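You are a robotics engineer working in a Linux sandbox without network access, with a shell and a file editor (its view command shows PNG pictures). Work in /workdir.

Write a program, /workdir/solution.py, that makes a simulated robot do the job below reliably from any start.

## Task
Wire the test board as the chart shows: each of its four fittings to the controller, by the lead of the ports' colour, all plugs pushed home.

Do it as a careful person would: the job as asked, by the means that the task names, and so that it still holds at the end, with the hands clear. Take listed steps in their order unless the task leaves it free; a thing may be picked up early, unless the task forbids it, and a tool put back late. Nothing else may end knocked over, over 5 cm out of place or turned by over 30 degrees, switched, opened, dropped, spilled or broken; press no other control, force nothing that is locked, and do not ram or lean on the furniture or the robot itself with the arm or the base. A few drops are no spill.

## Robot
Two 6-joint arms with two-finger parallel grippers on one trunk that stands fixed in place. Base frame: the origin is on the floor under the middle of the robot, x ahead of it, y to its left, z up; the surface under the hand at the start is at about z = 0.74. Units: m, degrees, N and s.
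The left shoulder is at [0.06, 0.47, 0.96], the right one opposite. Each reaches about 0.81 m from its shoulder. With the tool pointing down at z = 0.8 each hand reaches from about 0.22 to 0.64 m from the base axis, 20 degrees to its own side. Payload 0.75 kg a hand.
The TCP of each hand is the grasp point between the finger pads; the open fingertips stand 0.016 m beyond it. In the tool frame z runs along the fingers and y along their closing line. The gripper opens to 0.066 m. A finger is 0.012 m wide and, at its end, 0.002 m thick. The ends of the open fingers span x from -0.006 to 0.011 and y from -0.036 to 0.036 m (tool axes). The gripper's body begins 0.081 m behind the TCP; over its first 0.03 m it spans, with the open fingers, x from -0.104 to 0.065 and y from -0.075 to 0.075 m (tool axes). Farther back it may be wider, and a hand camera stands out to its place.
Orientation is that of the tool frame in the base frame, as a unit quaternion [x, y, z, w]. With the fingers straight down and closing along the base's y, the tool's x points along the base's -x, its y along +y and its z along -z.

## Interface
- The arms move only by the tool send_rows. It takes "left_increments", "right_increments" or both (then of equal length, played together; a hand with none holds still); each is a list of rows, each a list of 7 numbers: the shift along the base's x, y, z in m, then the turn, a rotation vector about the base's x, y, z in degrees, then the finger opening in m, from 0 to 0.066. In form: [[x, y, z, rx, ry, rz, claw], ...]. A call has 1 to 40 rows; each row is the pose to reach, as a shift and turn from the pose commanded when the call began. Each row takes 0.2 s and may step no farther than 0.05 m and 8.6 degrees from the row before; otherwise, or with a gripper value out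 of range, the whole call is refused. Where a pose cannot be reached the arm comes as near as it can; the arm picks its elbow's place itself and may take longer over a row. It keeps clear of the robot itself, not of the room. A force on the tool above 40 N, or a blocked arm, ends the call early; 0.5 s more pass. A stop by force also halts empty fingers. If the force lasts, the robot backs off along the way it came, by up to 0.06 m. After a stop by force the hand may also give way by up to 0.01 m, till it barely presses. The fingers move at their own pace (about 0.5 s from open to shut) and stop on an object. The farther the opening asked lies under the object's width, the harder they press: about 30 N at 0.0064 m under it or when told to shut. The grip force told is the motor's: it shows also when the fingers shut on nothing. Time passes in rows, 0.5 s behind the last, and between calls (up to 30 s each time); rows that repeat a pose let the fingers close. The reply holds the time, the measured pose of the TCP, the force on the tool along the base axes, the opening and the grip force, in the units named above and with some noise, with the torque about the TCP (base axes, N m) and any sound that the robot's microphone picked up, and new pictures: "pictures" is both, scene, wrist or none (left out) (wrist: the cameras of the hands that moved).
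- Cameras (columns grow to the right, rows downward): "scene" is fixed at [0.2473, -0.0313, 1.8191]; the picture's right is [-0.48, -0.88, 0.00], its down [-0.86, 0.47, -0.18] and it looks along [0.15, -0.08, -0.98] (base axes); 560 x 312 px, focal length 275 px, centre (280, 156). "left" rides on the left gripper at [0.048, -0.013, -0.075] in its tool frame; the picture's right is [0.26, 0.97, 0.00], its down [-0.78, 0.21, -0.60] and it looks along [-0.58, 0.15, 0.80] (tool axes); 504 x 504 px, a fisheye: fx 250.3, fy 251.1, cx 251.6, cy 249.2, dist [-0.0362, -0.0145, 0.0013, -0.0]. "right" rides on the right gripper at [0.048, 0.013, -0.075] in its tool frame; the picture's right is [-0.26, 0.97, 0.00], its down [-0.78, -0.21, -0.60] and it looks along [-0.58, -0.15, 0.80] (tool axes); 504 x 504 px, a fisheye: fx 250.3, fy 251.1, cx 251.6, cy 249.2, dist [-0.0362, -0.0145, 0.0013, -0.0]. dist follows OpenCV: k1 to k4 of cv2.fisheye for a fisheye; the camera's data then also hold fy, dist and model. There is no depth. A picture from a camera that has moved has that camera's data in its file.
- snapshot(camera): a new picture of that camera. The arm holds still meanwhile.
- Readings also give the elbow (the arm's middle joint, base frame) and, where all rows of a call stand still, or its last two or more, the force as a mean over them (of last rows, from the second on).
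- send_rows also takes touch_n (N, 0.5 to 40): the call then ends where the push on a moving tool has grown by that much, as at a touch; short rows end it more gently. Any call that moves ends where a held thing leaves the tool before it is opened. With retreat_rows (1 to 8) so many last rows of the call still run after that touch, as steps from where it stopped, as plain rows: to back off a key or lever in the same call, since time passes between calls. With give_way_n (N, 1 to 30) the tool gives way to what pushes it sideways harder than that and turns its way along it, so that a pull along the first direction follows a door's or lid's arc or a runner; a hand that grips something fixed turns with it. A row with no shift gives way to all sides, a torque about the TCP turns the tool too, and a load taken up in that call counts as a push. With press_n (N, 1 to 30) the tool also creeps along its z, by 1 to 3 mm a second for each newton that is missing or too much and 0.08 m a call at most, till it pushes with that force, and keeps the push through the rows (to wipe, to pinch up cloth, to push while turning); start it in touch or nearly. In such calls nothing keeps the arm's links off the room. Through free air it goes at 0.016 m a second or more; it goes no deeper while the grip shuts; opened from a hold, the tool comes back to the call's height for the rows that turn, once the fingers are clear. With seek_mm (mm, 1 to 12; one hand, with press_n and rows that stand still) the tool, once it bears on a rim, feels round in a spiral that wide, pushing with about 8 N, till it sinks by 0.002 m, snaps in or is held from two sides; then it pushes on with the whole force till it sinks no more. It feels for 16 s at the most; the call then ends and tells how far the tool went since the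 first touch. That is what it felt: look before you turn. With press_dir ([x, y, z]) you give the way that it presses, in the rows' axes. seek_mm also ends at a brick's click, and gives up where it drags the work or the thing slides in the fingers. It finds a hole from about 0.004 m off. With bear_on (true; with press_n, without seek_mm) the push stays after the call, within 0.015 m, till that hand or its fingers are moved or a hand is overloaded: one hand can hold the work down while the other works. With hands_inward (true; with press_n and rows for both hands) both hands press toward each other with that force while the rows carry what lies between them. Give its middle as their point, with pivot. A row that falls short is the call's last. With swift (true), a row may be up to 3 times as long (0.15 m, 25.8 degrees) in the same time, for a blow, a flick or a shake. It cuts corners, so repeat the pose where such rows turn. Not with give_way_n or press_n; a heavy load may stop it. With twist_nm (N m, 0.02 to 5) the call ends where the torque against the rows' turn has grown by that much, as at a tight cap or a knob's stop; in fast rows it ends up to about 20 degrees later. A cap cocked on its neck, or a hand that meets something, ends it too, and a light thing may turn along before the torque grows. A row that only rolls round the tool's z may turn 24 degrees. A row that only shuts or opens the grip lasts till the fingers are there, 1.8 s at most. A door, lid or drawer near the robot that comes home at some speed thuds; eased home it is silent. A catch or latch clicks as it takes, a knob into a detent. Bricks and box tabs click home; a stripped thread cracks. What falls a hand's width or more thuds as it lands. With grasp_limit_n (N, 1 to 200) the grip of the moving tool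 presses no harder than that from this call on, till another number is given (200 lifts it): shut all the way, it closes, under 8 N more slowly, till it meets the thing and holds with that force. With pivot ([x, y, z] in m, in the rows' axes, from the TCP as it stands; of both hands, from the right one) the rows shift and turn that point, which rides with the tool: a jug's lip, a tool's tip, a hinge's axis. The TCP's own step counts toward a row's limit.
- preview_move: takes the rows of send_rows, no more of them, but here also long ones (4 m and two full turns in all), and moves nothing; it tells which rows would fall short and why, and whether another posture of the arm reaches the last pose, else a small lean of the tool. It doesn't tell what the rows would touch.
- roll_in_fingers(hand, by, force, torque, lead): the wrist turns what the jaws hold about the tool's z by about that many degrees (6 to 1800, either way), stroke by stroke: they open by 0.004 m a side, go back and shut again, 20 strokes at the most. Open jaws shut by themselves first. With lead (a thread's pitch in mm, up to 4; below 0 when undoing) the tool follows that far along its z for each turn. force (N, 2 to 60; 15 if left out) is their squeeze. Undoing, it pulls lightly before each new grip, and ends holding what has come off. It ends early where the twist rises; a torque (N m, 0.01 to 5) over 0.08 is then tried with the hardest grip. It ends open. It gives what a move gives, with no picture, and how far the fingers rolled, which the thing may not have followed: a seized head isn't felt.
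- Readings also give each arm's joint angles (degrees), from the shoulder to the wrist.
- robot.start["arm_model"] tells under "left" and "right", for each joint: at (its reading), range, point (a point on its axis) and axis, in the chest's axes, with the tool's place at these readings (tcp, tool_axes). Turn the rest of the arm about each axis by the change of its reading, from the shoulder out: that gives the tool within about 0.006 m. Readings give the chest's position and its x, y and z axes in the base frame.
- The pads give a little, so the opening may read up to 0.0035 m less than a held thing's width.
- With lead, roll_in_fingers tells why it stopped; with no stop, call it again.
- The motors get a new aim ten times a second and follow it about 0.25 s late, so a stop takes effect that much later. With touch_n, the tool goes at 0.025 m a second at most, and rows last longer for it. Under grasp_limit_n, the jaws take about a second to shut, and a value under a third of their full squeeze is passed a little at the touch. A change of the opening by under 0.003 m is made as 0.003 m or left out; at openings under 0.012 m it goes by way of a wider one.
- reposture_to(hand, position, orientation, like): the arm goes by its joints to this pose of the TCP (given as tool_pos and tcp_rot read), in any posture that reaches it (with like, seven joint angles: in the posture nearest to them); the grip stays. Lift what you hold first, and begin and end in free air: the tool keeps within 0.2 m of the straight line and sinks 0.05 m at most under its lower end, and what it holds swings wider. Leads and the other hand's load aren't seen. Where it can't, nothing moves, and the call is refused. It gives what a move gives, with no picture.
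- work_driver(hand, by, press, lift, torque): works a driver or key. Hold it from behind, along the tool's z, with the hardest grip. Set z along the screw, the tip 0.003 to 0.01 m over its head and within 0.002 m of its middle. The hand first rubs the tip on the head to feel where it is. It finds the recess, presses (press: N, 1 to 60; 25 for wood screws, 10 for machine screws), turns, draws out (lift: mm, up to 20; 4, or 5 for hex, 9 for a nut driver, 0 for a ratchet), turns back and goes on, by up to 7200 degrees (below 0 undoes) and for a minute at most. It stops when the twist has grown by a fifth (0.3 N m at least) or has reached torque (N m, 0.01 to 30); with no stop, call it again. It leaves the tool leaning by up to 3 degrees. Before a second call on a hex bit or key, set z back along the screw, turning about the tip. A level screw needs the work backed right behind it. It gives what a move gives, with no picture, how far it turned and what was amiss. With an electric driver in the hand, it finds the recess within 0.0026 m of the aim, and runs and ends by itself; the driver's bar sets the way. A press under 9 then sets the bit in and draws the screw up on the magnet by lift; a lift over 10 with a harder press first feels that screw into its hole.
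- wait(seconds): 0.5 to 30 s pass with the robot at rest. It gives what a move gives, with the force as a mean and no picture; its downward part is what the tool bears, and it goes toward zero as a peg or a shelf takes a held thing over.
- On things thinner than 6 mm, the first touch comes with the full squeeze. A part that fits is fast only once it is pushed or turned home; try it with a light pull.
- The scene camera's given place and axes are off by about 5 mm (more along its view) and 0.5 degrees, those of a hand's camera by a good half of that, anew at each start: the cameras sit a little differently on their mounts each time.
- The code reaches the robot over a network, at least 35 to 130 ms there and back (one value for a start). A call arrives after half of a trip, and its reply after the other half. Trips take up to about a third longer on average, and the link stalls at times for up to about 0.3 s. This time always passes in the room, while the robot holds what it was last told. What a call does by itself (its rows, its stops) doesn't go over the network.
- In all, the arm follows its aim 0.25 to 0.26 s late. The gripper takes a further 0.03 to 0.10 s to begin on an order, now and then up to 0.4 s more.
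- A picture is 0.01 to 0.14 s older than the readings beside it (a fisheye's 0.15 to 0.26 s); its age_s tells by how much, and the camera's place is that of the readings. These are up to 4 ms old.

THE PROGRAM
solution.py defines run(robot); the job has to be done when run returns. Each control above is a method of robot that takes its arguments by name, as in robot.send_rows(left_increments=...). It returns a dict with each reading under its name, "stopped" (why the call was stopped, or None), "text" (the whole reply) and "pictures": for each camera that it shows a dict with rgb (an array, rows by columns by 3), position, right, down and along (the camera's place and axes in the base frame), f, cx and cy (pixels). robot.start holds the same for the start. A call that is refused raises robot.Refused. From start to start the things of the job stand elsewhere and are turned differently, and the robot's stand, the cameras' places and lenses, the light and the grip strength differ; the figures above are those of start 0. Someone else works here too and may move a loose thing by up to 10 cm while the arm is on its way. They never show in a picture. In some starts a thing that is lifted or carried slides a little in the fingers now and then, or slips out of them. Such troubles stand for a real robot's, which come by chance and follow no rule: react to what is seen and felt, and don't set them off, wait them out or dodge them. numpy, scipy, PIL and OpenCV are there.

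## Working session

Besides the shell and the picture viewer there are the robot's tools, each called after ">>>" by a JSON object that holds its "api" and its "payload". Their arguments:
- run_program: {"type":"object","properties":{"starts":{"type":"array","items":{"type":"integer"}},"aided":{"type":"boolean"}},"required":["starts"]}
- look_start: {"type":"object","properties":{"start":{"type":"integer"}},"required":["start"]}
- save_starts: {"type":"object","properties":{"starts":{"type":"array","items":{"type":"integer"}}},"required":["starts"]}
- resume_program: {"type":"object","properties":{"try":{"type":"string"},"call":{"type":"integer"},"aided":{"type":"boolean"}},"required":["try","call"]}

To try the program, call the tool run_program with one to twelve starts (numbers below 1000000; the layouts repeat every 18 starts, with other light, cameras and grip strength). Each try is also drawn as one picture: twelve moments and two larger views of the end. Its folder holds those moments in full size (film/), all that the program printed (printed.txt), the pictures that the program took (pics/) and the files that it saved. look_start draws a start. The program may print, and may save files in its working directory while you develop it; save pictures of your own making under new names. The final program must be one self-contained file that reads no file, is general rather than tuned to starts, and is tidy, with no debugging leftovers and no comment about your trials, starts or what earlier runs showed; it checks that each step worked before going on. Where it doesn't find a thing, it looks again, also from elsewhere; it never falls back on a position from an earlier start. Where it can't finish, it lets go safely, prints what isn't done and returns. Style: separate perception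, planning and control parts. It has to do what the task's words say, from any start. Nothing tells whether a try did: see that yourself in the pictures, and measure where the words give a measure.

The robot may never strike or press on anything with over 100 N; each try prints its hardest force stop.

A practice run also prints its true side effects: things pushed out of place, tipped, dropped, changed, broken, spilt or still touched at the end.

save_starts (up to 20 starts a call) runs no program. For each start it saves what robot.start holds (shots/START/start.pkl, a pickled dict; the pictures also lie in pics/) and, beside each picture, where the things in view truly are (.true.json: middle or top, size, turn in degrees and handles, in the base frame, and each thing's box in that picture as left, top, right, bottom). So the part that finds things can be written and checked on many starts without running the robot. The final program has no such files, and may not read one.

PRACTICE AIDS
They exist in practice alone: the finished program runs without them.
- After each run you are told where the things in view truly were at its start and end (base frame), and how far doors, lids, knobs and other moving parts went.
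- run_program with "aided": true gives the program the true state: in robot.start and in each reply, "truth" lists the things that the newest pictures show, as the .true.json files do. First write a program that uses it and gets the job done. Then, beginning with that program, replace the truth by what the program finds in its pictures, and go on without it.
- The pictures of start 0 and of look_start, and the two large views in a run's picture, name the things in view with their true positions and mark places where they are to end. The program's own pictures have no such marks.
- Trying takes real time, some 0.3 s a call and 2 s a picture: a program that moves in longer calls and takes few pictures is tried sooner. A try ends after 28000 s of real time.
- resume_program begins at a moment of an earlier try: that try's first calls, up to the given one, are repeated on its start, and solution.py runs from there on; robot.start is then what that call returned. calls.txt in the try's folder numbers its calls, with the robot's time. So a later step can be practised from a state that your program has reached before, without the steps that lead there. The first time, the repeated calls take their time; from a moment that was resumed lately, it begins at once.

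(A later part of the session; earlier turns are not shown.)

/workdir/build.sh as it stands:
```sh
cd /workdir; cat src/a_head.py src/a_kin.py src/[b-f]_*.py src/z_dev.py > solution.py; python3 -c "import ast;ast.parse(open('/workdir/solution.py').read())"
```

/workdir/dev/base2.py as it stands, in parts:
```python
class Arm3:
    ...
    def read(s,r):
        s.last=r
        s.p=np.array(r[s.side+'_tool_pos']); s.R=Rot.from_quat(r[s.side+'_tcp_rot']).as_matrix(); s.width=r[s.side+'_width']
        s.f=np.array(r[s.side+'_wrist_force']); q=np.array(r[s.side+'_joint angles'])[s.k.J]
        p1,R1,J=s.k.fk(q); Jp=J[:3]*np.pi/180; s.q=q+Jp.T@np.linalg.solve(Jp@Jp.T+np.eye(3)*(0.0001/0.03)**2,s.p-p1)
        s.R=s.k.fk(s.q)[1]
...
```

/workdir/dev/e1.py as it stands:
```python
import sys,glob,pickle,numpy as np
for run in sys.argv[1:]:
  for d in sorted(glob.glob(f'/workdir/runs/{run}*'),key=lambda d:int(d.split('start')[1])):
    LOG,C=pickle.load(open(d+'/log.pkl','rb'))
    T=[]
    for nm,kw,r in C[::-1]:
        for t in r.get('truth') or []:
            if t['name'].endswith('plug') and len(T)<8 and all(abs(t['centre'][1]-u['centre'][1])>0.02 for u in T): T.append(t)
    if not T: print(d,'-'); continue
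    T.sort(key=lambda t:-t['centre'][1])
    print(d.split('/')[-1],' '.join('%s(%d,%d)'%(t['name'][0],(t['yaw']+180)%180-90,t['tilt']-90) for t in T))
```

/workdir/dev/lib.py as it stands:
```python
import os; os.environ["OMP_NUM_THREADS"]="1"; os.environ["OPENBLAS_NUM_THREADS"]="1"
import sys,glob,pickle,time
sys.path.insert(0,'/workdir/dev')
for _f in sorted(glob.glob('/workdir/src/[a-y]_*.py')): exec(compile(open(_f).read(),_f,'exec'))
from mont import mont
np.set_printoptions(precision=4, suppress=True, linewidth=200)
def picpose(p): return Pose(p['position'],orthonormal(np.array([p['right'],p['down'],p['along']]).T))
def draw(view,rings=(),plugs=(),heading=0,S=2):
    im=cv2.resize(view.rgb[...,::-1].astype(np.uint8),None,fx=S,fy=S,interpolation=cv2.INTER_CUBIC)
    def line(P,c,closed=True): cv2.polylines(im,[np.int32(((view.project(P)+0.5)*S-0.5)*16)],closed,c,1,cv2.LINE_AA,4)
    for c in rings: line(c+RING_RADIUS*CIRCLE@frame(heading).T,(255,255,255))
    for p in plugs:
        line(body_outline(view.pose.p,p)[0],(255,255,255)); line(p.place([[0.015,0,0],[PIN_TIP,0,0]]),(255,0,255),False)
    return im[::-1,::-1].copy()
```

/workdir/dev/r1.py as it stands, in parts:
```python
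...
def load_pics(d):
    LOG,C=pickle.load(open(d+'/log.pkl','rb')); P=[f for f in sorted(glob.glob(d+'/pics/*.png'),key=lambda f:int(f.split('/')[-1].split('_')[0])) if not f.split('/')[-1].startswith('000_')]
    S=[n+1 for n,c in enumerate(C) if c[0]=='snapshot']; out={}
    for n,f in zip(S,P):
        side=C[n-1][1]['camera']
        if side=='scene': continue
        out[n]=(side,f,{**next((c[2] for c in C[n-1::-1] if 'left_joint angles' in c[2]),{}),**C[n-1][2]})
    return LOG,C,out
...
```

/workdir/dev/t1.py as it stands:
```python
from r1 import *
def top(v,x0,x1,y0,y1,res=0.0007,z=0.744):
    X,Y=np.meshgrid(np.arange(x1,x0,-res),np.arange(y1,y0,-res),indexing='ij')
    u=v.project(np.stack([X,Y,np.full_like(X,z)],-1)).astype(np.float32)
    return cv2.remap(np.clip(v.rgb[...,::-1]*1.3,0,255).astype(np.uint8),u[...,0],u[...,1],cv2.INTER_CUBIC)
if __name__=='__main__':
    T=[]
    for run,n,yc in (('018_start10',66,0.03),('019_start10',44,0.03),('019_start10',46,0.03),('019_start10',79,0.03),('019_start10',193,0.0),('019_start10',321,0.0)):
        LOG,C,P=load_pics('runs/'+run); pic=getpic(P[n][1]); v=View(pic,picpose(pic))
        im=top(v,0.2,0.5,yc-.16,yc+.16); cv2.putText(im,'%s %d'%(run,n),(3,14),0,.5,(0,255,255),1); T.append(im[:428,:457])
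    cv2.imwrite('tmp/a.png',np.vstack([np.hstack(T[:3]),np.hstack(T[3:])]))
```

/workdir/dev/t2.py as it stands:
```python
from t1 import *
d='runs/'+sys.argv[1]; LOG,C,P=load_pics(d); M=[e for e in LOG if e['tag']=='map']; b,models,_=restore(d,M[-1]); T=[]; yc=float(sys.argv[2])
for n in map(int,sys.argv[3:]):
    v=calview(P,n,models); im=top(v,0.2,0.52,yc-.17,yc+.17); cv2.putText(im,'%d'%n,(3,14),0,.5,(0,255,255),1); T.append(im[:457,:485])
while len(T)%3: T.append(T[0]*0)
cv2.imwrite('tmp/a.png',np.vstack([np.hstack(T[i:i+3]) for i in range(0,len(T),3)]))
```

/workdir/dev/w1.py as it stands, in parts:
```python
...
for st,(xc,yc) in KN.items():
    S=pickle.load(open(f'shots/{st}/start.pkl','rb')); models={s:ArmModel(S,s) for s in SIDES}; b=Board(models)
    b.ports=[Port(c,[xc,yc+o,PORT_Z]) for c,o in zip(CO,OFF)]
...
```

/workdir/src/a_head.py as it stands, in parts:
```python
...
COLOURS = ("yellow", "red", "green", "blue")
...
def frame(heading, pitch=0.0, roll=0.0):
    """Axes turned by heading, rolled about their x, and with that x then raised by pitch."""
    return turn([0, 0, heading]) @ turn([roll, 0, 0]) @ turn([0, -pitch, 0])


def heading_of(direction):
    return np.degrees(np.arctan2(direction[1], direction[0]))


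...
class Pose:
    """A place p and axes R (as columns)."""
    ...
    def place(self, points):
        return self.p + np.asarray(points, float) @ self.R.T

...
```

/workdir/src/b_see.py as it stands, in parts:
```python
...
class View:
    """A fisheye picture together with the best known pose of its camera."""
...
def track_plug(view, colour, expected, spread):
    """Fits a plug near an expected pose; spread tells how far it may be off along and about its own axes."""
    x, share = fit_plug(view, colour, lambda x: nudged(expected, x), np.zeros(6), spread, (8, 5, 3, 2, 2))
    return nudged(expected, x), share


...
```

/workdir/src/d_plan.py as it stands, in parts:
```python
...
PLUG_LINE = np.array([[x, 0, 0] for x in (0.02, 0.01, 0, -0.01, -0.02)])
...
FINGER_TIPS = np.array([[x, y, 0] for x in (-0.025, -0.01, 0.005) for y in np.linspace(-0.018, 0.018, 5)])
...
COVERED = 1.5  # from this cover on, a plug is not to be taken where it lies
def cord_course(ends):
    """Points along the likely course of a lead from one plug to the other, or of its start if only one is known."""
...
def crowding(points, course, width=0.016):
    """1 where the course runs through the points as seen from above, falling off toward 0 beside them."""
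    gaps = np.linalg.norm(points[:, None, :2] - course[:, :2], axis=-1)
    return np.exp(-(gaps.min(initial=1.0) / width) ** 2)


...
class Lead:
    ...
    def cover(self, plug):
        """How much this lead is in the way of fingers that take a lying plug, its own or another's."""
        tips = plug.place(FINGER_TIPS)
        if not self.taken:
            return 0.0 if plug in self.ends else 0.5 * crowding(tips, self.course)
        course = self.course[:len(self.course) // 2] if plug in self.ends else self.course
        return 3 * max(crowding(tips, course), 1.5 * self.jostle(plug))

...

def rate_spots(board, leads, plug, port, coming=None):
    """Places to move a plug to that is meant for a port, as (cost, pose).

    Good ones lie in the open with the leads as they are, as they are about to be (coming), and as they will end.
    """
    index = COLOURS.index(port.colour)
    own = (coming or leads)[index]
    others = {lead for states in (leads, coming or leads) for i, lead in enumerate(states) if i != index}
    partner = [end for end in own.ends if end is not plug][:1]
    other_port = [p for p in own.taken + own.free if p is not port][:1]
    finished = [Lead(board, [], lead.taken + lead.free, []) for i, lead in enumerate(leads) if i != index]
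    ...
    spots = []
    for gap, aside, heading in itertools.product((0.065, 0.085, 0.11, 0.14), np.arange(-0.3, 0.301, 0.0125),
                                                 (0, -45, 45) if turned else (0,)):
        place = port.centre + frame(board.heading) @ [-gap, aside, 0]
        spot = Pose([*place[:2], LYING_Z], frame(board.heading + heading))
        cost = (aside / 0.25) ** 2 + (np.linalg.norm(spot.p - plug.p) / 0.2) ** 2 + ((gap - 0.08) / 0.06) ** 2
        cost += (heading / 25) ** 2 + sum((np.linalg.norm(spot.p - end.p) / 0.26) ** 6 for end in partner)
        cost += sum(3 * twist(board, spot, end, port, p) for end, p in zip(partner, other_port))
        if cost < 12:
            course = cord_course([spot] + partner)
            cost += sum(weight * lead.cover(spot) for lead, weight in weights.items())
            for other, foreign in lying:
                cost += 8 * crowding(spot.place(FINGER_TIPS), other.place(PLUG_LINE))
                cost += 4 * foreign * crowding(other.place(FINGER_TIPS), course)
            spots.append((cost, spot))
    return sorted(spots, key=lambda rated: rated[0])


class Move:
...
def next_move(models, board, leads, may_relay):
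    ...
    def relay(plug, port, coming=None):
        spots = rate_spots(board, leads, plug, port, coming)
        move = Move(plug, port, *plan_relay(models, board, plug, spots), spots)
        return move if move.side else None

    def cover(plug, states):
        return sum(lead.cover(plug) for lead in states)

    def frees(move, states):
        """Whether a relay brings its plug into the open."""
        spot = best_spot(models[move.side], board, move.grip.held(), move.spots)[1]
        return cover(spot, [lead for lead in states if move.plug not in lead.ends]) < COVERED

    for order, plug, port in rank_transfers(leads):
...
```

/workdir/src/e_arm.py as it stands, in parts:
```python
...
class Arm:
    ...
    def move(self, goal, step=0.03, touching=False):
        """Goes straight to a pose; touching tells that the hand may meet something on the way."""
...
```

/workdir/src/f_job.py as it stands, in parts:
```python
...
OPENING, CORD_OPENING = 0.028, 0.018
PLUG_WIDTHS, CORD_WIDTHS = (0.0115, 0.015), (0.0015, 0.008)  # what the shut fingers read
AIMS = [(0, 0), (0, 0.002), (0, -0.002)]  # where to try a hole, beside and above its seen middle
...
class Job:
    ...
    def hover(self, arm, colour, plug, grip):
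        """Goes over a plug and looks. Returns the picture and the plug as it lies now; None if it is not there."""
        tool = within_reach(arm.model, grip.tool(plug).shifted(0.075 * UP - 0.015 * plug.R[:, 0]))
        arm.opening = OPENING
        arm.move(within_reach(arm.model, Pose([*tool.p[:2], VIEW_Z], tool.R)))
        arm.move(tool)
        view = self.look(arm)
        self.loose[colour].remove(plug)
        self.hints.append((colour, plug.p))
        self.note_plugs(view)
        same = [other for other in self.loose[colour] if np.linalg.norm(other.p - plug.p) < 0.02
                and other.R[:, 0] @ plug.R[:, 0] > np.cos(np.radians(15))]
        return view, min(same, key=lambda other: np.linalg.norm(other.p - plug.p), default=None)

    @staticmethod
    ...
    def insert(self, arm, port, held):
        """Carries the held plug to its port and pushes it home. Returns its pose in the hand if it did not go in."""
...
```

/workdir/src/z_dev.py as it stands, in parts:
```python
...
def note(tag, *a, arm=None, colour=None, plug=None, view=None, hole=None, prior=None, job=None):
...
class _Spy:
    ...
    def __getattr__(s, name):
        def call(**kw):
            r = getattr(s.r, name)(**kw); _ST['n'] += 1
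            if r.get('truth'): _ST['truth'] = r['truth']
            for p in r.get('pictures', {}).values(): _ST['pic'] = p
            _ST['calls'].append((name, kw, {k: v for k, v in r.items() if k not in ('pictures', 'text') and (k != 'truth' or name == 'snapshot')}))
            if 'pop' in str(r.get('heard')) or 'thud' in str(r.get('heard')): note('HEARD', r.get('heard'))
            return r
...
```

View /workdir/tmp/a.png

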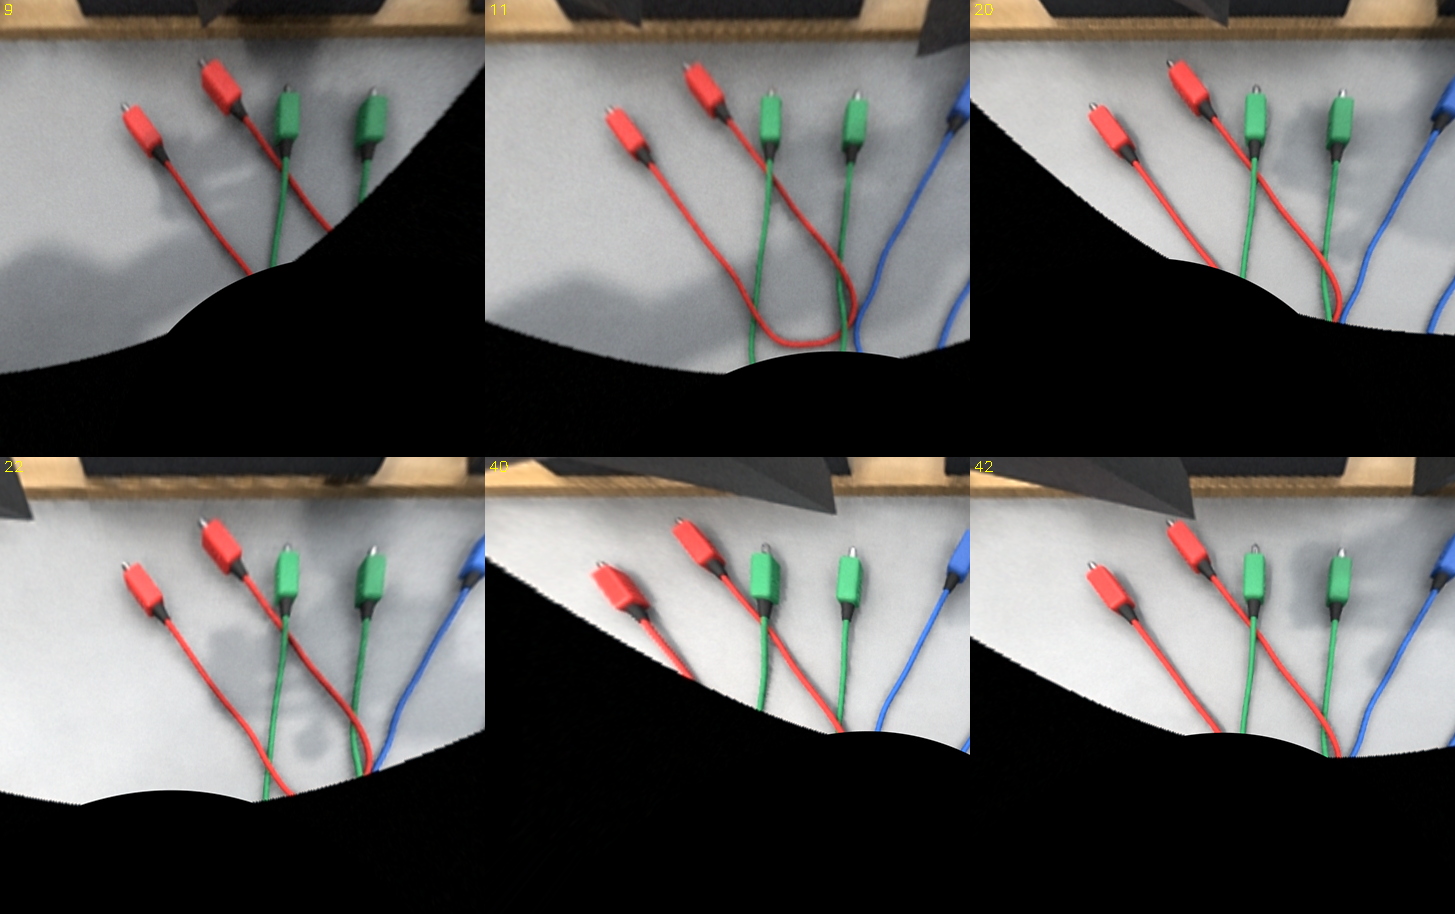

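```bash
cd /workdir; python3 - <<'E'
s=open('src/d_plan.py').read()
s=s.replace('''def rate_spots(board, leads, plug, port, coming=None):''','''def resting(board, spot, partners):
    """How a plug comes to lie on a spot: its springy cord turns it away from the lead's other plug."""
    apart = sum((spot.p - end.p) @ frame(board.heading)[:, 1] for end in partners)
    return Pose(spot.p, frame(board.heading + 60 * np.tanh(apart / 0.2)))


def rate_spots(board, leads, plug, port, coming=None):''')
s=s.replace('''        if cost < 12:
            course = cord_course([spot] + partner)
            cost += sum(weight * lead.cover(spot) for lead, weight in weights.items())
            for other, foreign in lying:
                cost += 8 * crowding(spot.place(FINGER_TIPS), other.place(PLUG_LINE))
''','''        if cost < 12 and np.linalg.norm(spot.p - plug.p) > least:
            laid = resting(board, spot, partner)
            course, tips = cord_course([laid] + partner), np.vstack([spot.place(FINGER_TIPS), laid.place(FINGER_TIPS)])
            cost += sum(weight * lead.cover(laid) for lead, weight in weights.items())
            for other, foreign in lying:
                cost += 8 * crowding(tips, other.place(PLUG_LINE))
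''')
s=s.replace('''def rate_spots(board, leads, plug, port, coming=None):
    """Places to move a plug to that is meant for a port, as (cost, pose).
''','''def rate_spots(board, leads, plug, port, coming=None, least=0.0):
    """Places to move a plug to that is meant for a port, as (cost, pose); all more than least from where it lies.
''')
s=s.replace("spots = rate_spots(board, leads, plug, port, coming)","spots = rate_spots(board, leads, plug, port, coming, 0.02)")
s=s.replace('''        return cover(spot, [lead for lead in states if move.plug not in lead.ends]) < COVERED
''','''        own = states[COLOURS.index(move.port.colour)]
        laid = resting(board, spot, [end for end in own.ends if end is not move.plug])
        return cover(laid, [lead for lead in states if lead is not own]) < COVERED
''')
open('src/d_plan.py','w').write(s)
s=open('src/f_job.py').read()
s=s.replace("(0.0115, 0.015), (0.0015, 0.008)","(0.0115, 0.015), (0.0005, 0.008)")
s=s.replace('''        return view, min(same, key=lambda other: np.linalg.norm(other.p - plug.p), default=None)
''','''        if same:
            return view, min(same, key=lambda other: np.linalg.norm(other.p - plug.p))
        plug, share = track_plug(view, colour, plug, [0.005, 0.005, 0.003, 1, 5, 8])
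        note("TRACKED", colour, share)
        return view, plug if share > 0.7 else None
''')
open('src/f_job.py','w').write(s)
E
sh build.sh; python3 dev/w1.py
```

```text
0 r3 y2(1.0) y1 g4 [g 128,-121>85,-124 c3.0] b5 b6 r0 g7 5.1s
1 [r 73,72>140,137 c6.7] y2 y1 r3 g7 b5 b6 r0 g4 3.1s
2 [b 34,-267>85,-152 c5.7] g7 b5 b6 g4 r3 [r 96,126>85,150 c2.6] y2 y1 r0(0.8) 6.9s
4 [g 76,18>109,-24 c3.1] g7 b5 r3 y2 y1 b6 r0 g4 7.2s
5 r0 y2 y1 r3 g4 b5 [g 54,-147>85,-137 c3.7] b6 g7 5.7s
7 [r 88,93>85,150 c3.5] r3 y2 y1 g4 b5 b6 r0(0.8) g7 9.2s
9 y1 y2 [r 75,5>85,137 c1.8] r3 b5 g7 b6 r0 g4(0.8) 3.7s
15 [r 89,78>85,137 c5.5] y2 y1 r3 [g 136,-80>140,-274 c4.3] b5 b6 r0 g4 g7 4.6s
17 g4 [g 66,-120>85,-137 c1.3] b5 r0 y2 y1 b6 g7 r3 3.1s
```

>>> {"api": "run_program", "payload": {"starts": [8,16,17,6], "aided": true}}

```text
start 8: the program ran to its end; ended at 639 s after 426 calls; force stops 0; side effects: none; picture: runs/021_start8/film.png
truly, at the start (base frame, m): red lead middle [0.292, -0.03, 0.744]; red plug middle [0.366, 0.063, 0.747], turned -55.0 degrees; red plug middle [0.402, 0.014, 0.747], turned -54.0 degrees; yellow lead middle [0.342, 0.233, 0.743]; yellow plug middle [0.413, 0.329, 0.747], turned -51.0 degrees; yellow plug middle [0.45, 0.282, 0.747], turned -51.0 degrees; blue lead middle [0.296, -0.182, 0.743]; blue plug middle [0.412, -0.208, 0.747], turned -88.0 degrees; blue plug middle [0.41, -0.148, 0.747], turned -88.0 degrees; green lead middle [0.275, -0.058, 0.746]; green plug middle [0.381, -0.105, 0.747], turned -98.0 degrees; green plug middle [0.395, -0.049, 0.747], turned -95.0 degrees
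truly, at the end (base frame, m): red lead middle [0.424, 0.141, 0.778]; red plug middle [0.479, 0.31, 0.779], turned -89.0 degrees; red plug middle [0.479, 0.035, 0.779], turned -89.0 degrees; yellow lead middle [0.367, 0.141, 0.759]; yellow plug middle [0.478, 0.2, 0.779], turned -90.0 degrees; yellow plug middle [0.479, 0.085, 0.779], turned -90.0 degrees; blue lead middle [0.368, -0.122, 0.758]; blue plug middle [0.479, -0.18, 0.779], turned -90.0 degrees; blue plug middle [0.479, -0.065, 0.778], turned -90.0 degrees; green lead middle [0.413, -0.128, 0.772]; green plug middle [0.479, -0.289, 0.779], turned -92.0 degrees; green plug middle [0.479, -0.014, 0.779], turned -94.0 degrees; brown box lid flap middle [0.375, 0.583, 0.741], turned to 0.0 degrees (shut 90.0, open 0.0); brown box lid middle [0.375, 0.684, 0.741], turned to 0.0 degrees (shut 90.0, open 0.0); brown box left lid wing middle [0.486, 0.681, 0.741], turned to 0.0 degrees (shut 90.0, open 0.0)
truly, parts that move: brown box lid flap turns from 90 (shut) to 0 (open) degrees: 0 at the start, 0 to 0 on the way, 0 at the end; brown box lid turns from 90 (shut) to 0 (open) degrees: 0 at the start, 0 to 0 on the way, 0 at the end; brown box right lid wing turns from 90 (shut) to 0 (open) degrees: 0 at the start, 0 to 0 on the way, 0 at the end; brown box left lid wing turns from 90 (shut) to 0 (open) degrees: 0 at the start, 0 to 0 on the way, 0 at the end; brown box right back ear turns from 90 (shut) to 0 (open) degrees: 0 at the start, 0 to 0 on the way, 0 at the end

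start 16: the program ran to its end; ended at 830 s after 546 calls; force stops 0; side effects: none; picture: runs/021_start16/film.png
truly, at the start (base frame, m): red lead middle [0.336, 0.248, 0.744]; red plug middle [0.451, 0.228, 0.747], turned -112.0 degrees; red plug middle [0.43, 0.172, 0.747], turned -116.0 degrees; yellow lead middle [0.315, 0.338, 0.744]; yellow plug middle [0.4, 0.423, 0.747], turned -58.0 degrees; yellow plug middle [0.428, 0.371, 0.747], turned -62.0 degrees; blue lead middle [0.329, -0.098, 0.743]; blue plug middle [0.409, -0.186, 0.747], turned -123.0 degrees; blue plug middle [0.442, -0.136, 0.747], turned -123.0 degrees; green lead middle [0.33, 0.036, 0.743]; green plug middle [0.448, 0.031, 0.747], turned -78.0 degrees; green plug middle [0.436, 0.09, 0.747], turned -78.0 degrees; wiring chart middle [0.722, 0.183, 0.873], turned -87.0 degrees
truly, at the end (base frame, m): red lead middle [0.399, 0.262, 0.761]; red plug middle [0.479, 0.409, 0.779], turned -86.0 degrees; red plug middle [0.479, 0.135, 0.778], turned -91.0 degrees; yellow lead middle [0.393, 0.27, 0.768]; yellow plug middle [0.479, 0.3, 0.778], turned -90.0 degrees; yellow plug middle [0.479, 0.185, 0.779], turned -91.0 degrees; blue lead middle [0.368, -0.023, 0.759]; blue plug middle [0.479, -0.08, 0.778], turned -90.0 degrees; blue plug middle [0.479, 0.035, 0.779], turned -90.0 degrees; green lead middle [0.392, -0.051, 0.764]; green plug middle [0.479, -0.19, 0.779], turned -90.0 degrees; green plug middle [0.479, 0.085, 0.779], turned -90.0 degrees; brown box lid flap middle [0.375, 0.683, 0.741], turned to 0.0 degrees (shut 90.0, open 0.0); brown box lid middle [0.375, 0.784, 0.741], turned to 0.0 degrees (shut 90.0, open 0.0)
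truly, parts that move: brown box lid flap turns from 90 (shut) to 0 (open) degrees: 0 at the start, 0 to 0 on the way, 0 at the end; brown box lid turns from 90 (shut) to 0 (open) degrees: 0 at the start, 0 to 0 on the way, 0 at the end; brown box left lid wing turns from 90 (shut) to 0 (open) degrees: 0 at the start, 0 to 0 on the way, 0 at the end; brown box right lid wing turns from 90 (shut) to 0 (open) degrees: 0 at the start, 0 to 0 on the way, 0 at the end

start 17: the program ran to its end; ended at 524 s after 360 calls; force stops 0; side effects: none; picture: runs/021_start17/film.png
truly, at the start (base frame, m): red lead middle [0.344, 0.115, 0.743]; red plug middle [0.46, 0.139, 0.747], turned -93.0 degrees; red plug middle [0.457, 0.079, 0.747], turned -93.0 degrees; yellow lead middle [0.362, 0.28, 0.743]; yellow plug middle [0.481, 0.275, 0.747], turned -107.0 degrees; yellow plug middle [0.464, 0.218, 0.747], turned -107.0 degrees; blue lead middle [0.324, -0.141, 0.743]; blue plug middle [0.412, -0.221, 0.747], turned -118.0 degrees; blue plug middle [0.44, -0.168, 0.747], turned -118.0 degrees; green lead middle [0.373, -0.007, 0.743]; green plug middle [0.479, -0.06, 0.747], turned -102.0 degrees; green plug middle [0.492, -0.001, 0.747], turned -102.0 degrees
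truly, at the end (base frame, m): red lead middle [0.441, 0.224, 0.765]; red plug middle [0.529, 0.36, 0.778], turned -89.0 degrees; red plug middle [0.529, 0.085, 0.778], turned -91.0 degrees; yellow lead middle [0.418, 0.193, 0.758]; yellow plug middle [0.529, 0.25, 0.779], turned -90.0 degrees; yellow plug middle [0.529, 0.135, 0.779], turned -91.0 degrees; blue lead middle [0.418, -0.073, 0.759]; blue plug middle [0.529, -0.13, 0.778], turned -90.0 degrees; blue plug middle [0.529, -0.015, 0.779], turned -90.0 degrees; green lead middle [0.442, -0.102, 0.764]; green plug middle [0.528, -0.24, 0.779], turned -90.0 degrees; green plug middle [0.529, 0.035, 0.779], turned -90.0 degrees; brown box lid flap middle [0.425, 0.633, 0.741], turned to 0.0 degrees (shut 90.0, open 0.0); brown box right lid wing middle [0.314, 0.731, 0.741], turned to 0.0 degrees (shut 90.0, open 0.0); brown box lid middle [0.425, 0.734, 0.741], turned to 0.0 degrees (shut 90.0, open 0.0)
truly, parts that move: brown box lid flap turns from 90 (shut) to 0 (open) degrees: 0 at the start, 0 to 0 on the way, 0 at the end; brown box right lid wing turns from 90 (shut) to 0 (open) degrees: 0 at the start, 0 to 0 on the way, 0 at the end; brown box lid turns from 90 (shut) to 0 (open) degrees: 0 at the start, 0 to 0 on the way, 0 at the end; brown box left lid wing turns from 90 (shut) to 0 (open) degrees: 0 at the start, 0 to 0 on the way, 0 at the end

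start 6: the program ran to its end; ended at 565 s after 385 calls; force stops 0; side effects: none; picture: runs/021_start6/film.png
truly, at the start (base frame, m): red lead middle [0.351, -0.05, 0.743]; red plug middle [0.45, 0.015, 0.747], turned -72.0 degrees; red plug middle [0.469, -0.042, 0.747], turned -72.0 degrees; yellow lead middle [0.32, 0.228, 0.743]; yellow plug middle [0.434, 0.261, 0.747], turned -89.0 degrees; yellow plug middle [0.436, 0.201, 0.747], turned -89.0 degrees; blue lead middle [0.273, -0.25, 0.743]; blue plug middle [0.391, -0.267, 0.747], turned -84.0 degrees; blue plug middle [0.385, -0.208, 0.747], turned -84.0 degrees; green lead middle [0.288, -0.103, 0.744]; green plug middle [0.406, -0.101, 0.747], turned -74.0 degrees; green plug middle [0.39, -0.043, 0.747], turned -75.0 degrees
truly, at the end (base frame, m): red lead middle [0.441, 0.122, 0.764]; red plug middle [0.528, 0.26, 0.779], turned -90.0 degrees; red plug middle [0.529, -0.015, 0.778], turned -90.0 degrees; yellow lead middle [0.417, 0.094, 0.759]; yellow plug middle [0.529, 0.15, 0.779], turned -90.0 degrees; yellow plug middle [0.529, 0.035, 0.778], turned -91.0 degrees; blue lead middle [0.418, -0.173, 0.759]; blue plug middle [0.529, -0.23, 0.778], turned -90.0 degrees; blue plug middle [0.529, -0.115, 0.779], turned -90.0 degrees; green lead middle [0.442, -0.201, 0.764]; green plug middle [0.529, -0.34, 0.779], turned -90.0 degrees; green plug middle [0.529, -0.065, 0.779], turned -90.0 degrees; brown box lid flap middle [0.425, 0.533, 0.741], turned to 0.0 degrees (shut 90.0, open 0.0); brown box lid middle [0.425, 0.635, 0.741], turned to 0.0 degrees (shut 90.0, open 0.0); brown box left lid wing middle [0.536, 0.631, 0.741], turned to 0.0 degrees (shut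 90.0, open 0.0); brown box back wall middle [0.425, 0.741, 0.741], turned to -0.0 degrees (shut 90.0, open 0.0)
truly, parts that move: brown box lid flap turns from 90 (shut) to 0 (open) degrees: 0 at the start, 0 to 0 on the way, 0 at the end; brown box right lid wing turns from 90 (shut) to 0 (open) degrees: 0 at the start, 0 to 0 on the way, 0 at the end; brown box lid turns from 90 (shut) to 0 (open) degrees: 0 at the start, 0 to 0 on the way, 0 at the end; brown box left lid wing turns from 90 (shut) to 0 (open) degrees: 0 at the start, 0 to 0 on the way, 0 at the end; brown box back wall turns from 90 (shut) to 0 (open) degrees: -0 at the start, -0 to -0 on the way, -0 at the end
```

```bash
cd /workdir; python3 dev/s.py 021 8 16; python3 dev/s.py 021 | grep "start6\|start17"; python3 dev/e1.py 021
```

```text
021_start8 425 
  22 y450,288,39>91 l25 c0 +15 y:-1.5 
  58 y413,332,53>206 l25 c0 +12 y:0.5 
  91 r403,20,36>40 l25 c2 +15 r:-1.6 
  126 g421,-44,-47>-10 l30 c1 +15 g:-0.2 
  159 g387,-98,-40>-285 r30 c5~ LAY@172([0.356, -0.024, 0.747] 0.445 4.932) h? h 
  182 g378,-77,-40>-285 r20 c5~ LAY@193([0.356, -0.024, 0.747] 0.482 4.853) h? h 
  203 g386,-74,-31>-285 r20 c5~ LAY@214([0.356, -0.024, 0.747] 0.464 4.855) h? h 
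  224 b414,-143,2>-59 r25 c0 +15 b:0.1 
  259 b418,-202,-27>-175 r25 c0 +12 b:-1.0 
  292 r399,121,25>315 l25 c1 TRACKED@296(red 0.471) MOVED@296(red) 
  296 g394,-83,-30>-285 r25 c0 DRAW@301(green 6.7 0.6 0.046 10) CORDW@307(0.002) LAY@308([0.411, -0.124, 0.747] 0.384 0.624) h 
  316 g427,-135,-13>-285 r25 c0 +15 g:-0.6 
  349 r434,143,29>315 l25 c1 TRACKED@353(red 0.0) MOVED@353(red) 
  353 r406,110,62>315 l25 c1 DRAW@357(red 13.5 1.4 0.064 10) CORDW@363(0.002) LAY@364([0.409, 0.152, 0.747] 0.384 0.636) h 
  372 r384,149,48>315 l20 c1 +12 r:-1.5 r:-1.1 y:0.6 y:-1.4 r:-1.2 g:-1.0 b:0.0 b:-1.1 g:-1.1 END@425(8 y-1,0) ## 
021_start16 545 
  22 g448,28,11>-193 r30 c2~ LAY@35([0.408, -0.03, 0.747] -0.222 0.733) h 
  43 g428,84,16>83 l25 c0 +12 g:-0.2 
  79 r428,171,-26>134 l20 c2 +12 r:1.1 
  112 y425,371,40>186 l25 c0 +15 y:0.3 
  147 y351,364,56>301 l20 c0 +15 y:-0.1 
  182 b439,-139,-35>35 r30 c2 +18 b:-0.2 
  221 b409,-185,-50>-80 r25 c0 +15 b:0.0 
  255 r467,212,28>411 l25 c2 DRAW@259(red 7.2 inf None None) HEARD@262(pop) +9 r:-0.2 r:-0.2 y:0.0 y:BARE r:0.6 g:-0.3 b:0.1 b:0.1 
  305 y394,261,-106>186 l20 c2 TRACKED@309(yellow 0.0) MOVED@309(yellow) h? S 
  313 y401,287,-123>186 l10 c8 TRACKED@316(yellow 0.603) MOVED@316(yellow) h? S 
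  321 y402,286,-123>186 l10 c9 TRACKED@324(yellow 0.609) MOVED@324(yellow) h? S 
  329 g418,-30,-26>-189 r25 c1 +15 g:-1.2 
  367 y401,286,-123>186 l10 c8 TRACKED@371(yellow 0.58) MOVED@371(yellow) h 
  374 y404,292,-123>186 l15 c11 DRAW@377(yellow 4.2 2.3 0.04 0) SETBACK@384(the fingers shut to 0.0000 m, which is not the yellow lead) h? h? h 
  392 y411,291,-122>186 l10 c14 TRACKED@395(yellow 0.299) MOVED@395(yellow) 
  395 y404,293,-108>186 l25 c4 DRAW@399(yellow 4.5 1.9 0.057 20) SETBACK@406(the fingers shut to 0.0000 m, which is not the yellow lead) h? h 
  412 y417,296,-116>186 l10 c14 TRACKED@415(yellow 0.309) MOVED@415(yellow) 
  415 y407,294,-100>186 l25 c2 DRAW@419(yellow 5.4 1.5 0.052 10) CORDW@425(0.002) LAY@426([0.427, 0.224, 0.747] 0.093 0.332) h? h? h 
  438 y425,300,-100>186 l25 c6 TRACKED@441(yellow 0.221) MOVED@441(yellow) 
  441 y416,296,-50>186 l25 c4 TRACKED@445(yellow 0.754) SETBACK@450(the yellow plug is no longer where it was) h 
  454 y421,300,-95>186 l25 c3 TRACKED@457(yellow 0.269) MOVED@457(yellow) 
  457 y414,295,-68>186 l25 c1 TRACKED@461(yellow 0.716) +15 y:-0.8 r:0.6 y:2.9 AGAIN@508(yellow 0.003 21 ) y:1.1 y:-0.9 r:0.3 g:-0.6 b:-0.1 b:0.0 g:-0.9 b:-0.1 b:0.1 g:-1.0 r:0.5 y:1.0 y:-1.0 r:0.6 g:-0.4 END@545(8 ) ## 
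021_start6 384 |r~ h |y +15 |y +15 |g~ h |r +12 |g~ h |b +12 |b +18 |g +15 |r +12 |g +18 END@384(8 r-1,0) ## 
021_start17 359 |g +12 |g~ h |b +12 |b +12 |r +12 h |r~ h |y +12 |y +15 |g +12 |r +15 END@359(8 g-1,0) ## 
021_start6 r(0,0) y(0,1) y(-1,2) r(0,2) g(0,1) b(0,0) b(0,3) g(0,0)
021_start8 r(1,0) y(0,1) y(0,0) r(1,0) g(-4,0) b(0,2) b(0,0) g(-2,0)
021_start16 r(4,1) y(0,3) y(-1,0) r(-1,2) g(0,1) b(0,1) b(0,2) g(0,0)
021_start17 r(1,2) y(0,1) y(-1,0) r(-1,2) g(0,-1) b(0,1) b(0,3) g(0,0)
```

```bash
cd /workdir; python3 - <<'E'
import sys; sys.path.insert(0,'/workdir/dev')
from r1 import *
LOG,C,P=load_pics('/workdir/runs/021_start16'); print([(n,P[n][0][0]) for n in P if n<320])
for e in LOG:
    if e['tag']=='map' and 70<e['n']<260: print(e['n'],[(p.round(3)[:2].tolist(),round(heading_of(R[:,0]))) for p,R in e['loose']['red']], [(t['centre'][:2],t['yaw']+90) for t in P[e['n']][2].get('truth',[]) if t['name']=='red plug'])
E
python3 dev/t2.py 021_start16 0.28 3 5 112 147 182 305
```

```text
[(3, 'l'), (5, 'l'), (7, 'l'), (9, 'l'), (11, 'l'), (14, 'r'), (16, 'r'), (18, 'r'), (20, 'r'), (22, 'r'), (25, 'r'), (29, 'r'), (32, 'r'), (35, 'r'), (43, 'r'), (47, 'l'), (51, 'l'), (54, 'l'), (57, 'l'), (62, 'l'), (79, 'l'), (82, 'l'), (85, 'l'), (88, 'l'), (91, 'l'), (94, 'l'), (112, 'l'), (115, 'l'), (118, 'l'), (121, 'l'), (124, 'l'), (128, 'l'), (147, 'l'), (150, 'l'), (154, 'l'), (157, 'l'), (160, 'l'), (164, 'l'), (182, 'l'), (186, 'r'), (189, 'r'), (192, 'r'), (195, 'r'), (200, 'r'), (221, 'r'), (224, 'r'), (227, 'r'), (230, 'r'), (233, 'r'), (236, 'r'), (255, 'r'), (259, 'l'), (263, 'l'), (266, 'l'), (269, 'l'), (272, 'l'), (290, 'l'), (292, 'l'), (294, 'l'), (296, 'l'), (298, 'l'), (300, 'l'), (303, 'r'), (305, 'r'), (309, 'l'), (311, 'l'), (313, 'l'), (316, 'l'), (319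, 'l')]
79 [([0.45, 0.228], -22), ([0.428, 0.171], -26)] [([0.451, 0.228], -22.0), ([0.43, 0.172], -26.0)]
112 [([0.466, 0.227], -34)] [([0.47, 0.227], -34.0), ([0.479, 0.135], 0.0)]
147 [([0.464, 0.212], 26)] [([0.468, 0.211], 26.0), ([0.479, 0.135], 0.0)]
182 [([0.465, 0.212], 27)] [([0.468, 0.21], 27.0), ([0.479, 0.135], 0.0)]
221 [([0.467, 0.212], 28)] [([0.468, 0.21], 27.0), ([0.479, 0.135], 0.0)]
255 [([0.467, 0.212], 28)] [([0.468, 0.21], 27.0), ([0.479, 0.135], 0.0)]
```

View /workdir/tmp/a.png

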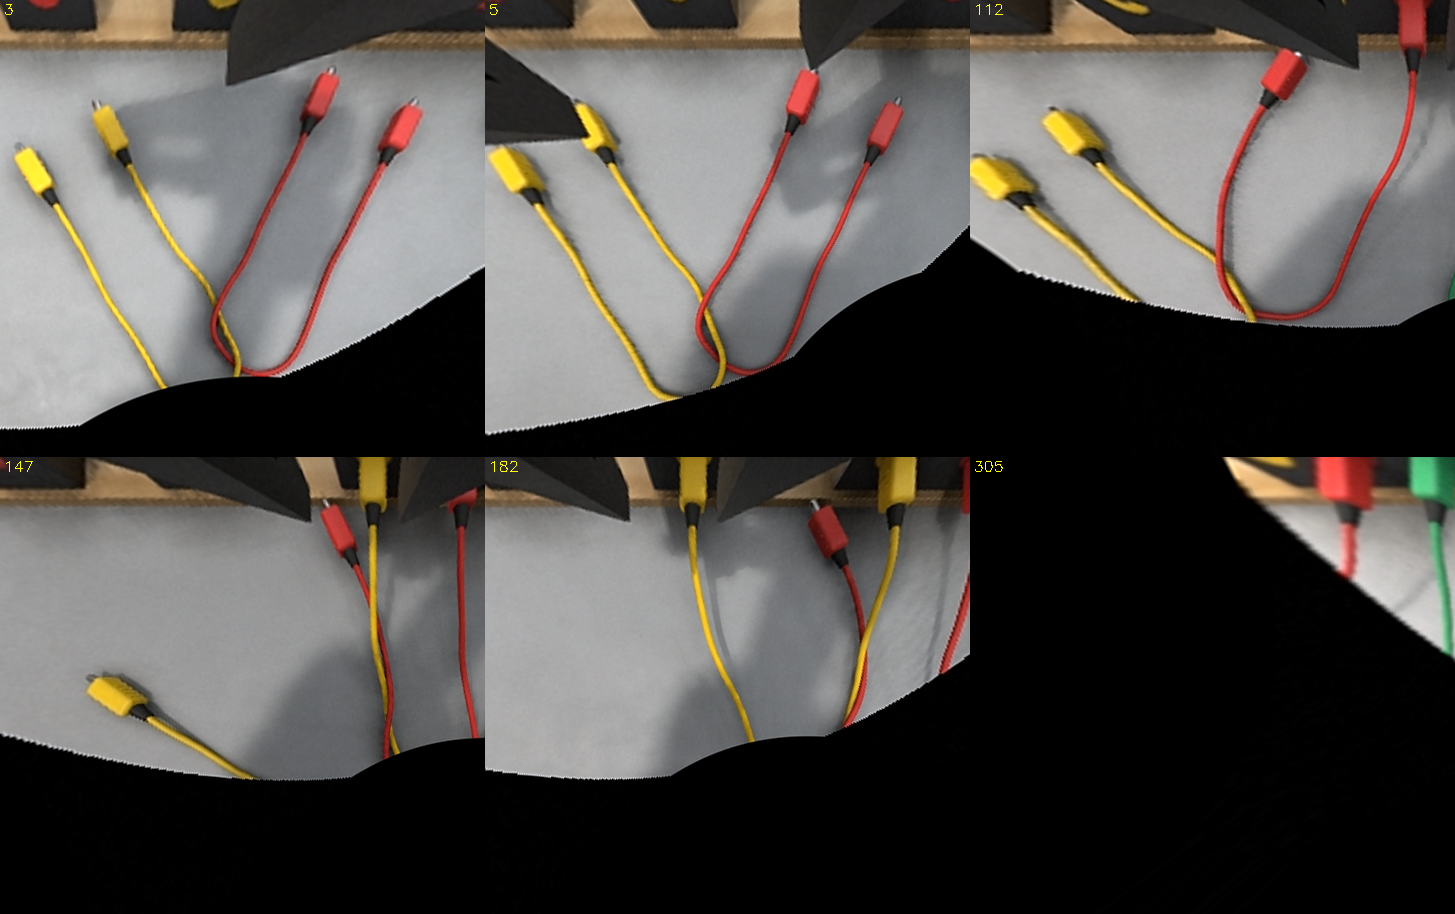

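```bash
cd /workdir; cat > dev/t3.py <<'E'
from t1 import *
T=[]
for st,side,yc in ((8,'left',0),(10,'left',0),(16,'left',.25),(6,'left',-.05),(15,'left',0),(10,'right',0)):
    S=pickle.load(open(f'shots/{st}/start.pkl','rb')); pic=S['pictures'][side]; v=View(pic,picpose(pic)); print(st,v.pose.p)
    im=top(v,0.17,0.49,yc-.17,yc+.17); cv2.putText(im,'%d'%st,(3,14),0,.5,(0,255,255),1); T.append(im[:457,:485])
cv2.imwrite('tmp/a.png',np.vstack([np.hstack(T[i:i+3]) for i in range(0,len(T),3)]))
E
python3 dev/t3.py
```

```text
8 [0.2131 0.1155 1.1748]
10 [0.3224 0.1791 1.097 ]
16 [0.3195 0.2702 1.1177]
6 [0.2835 0.1124 1.1058]
15 [0.3295 0.2462 1.0842]
10 [ 0.2133 -0.1108  1.142 ]
```

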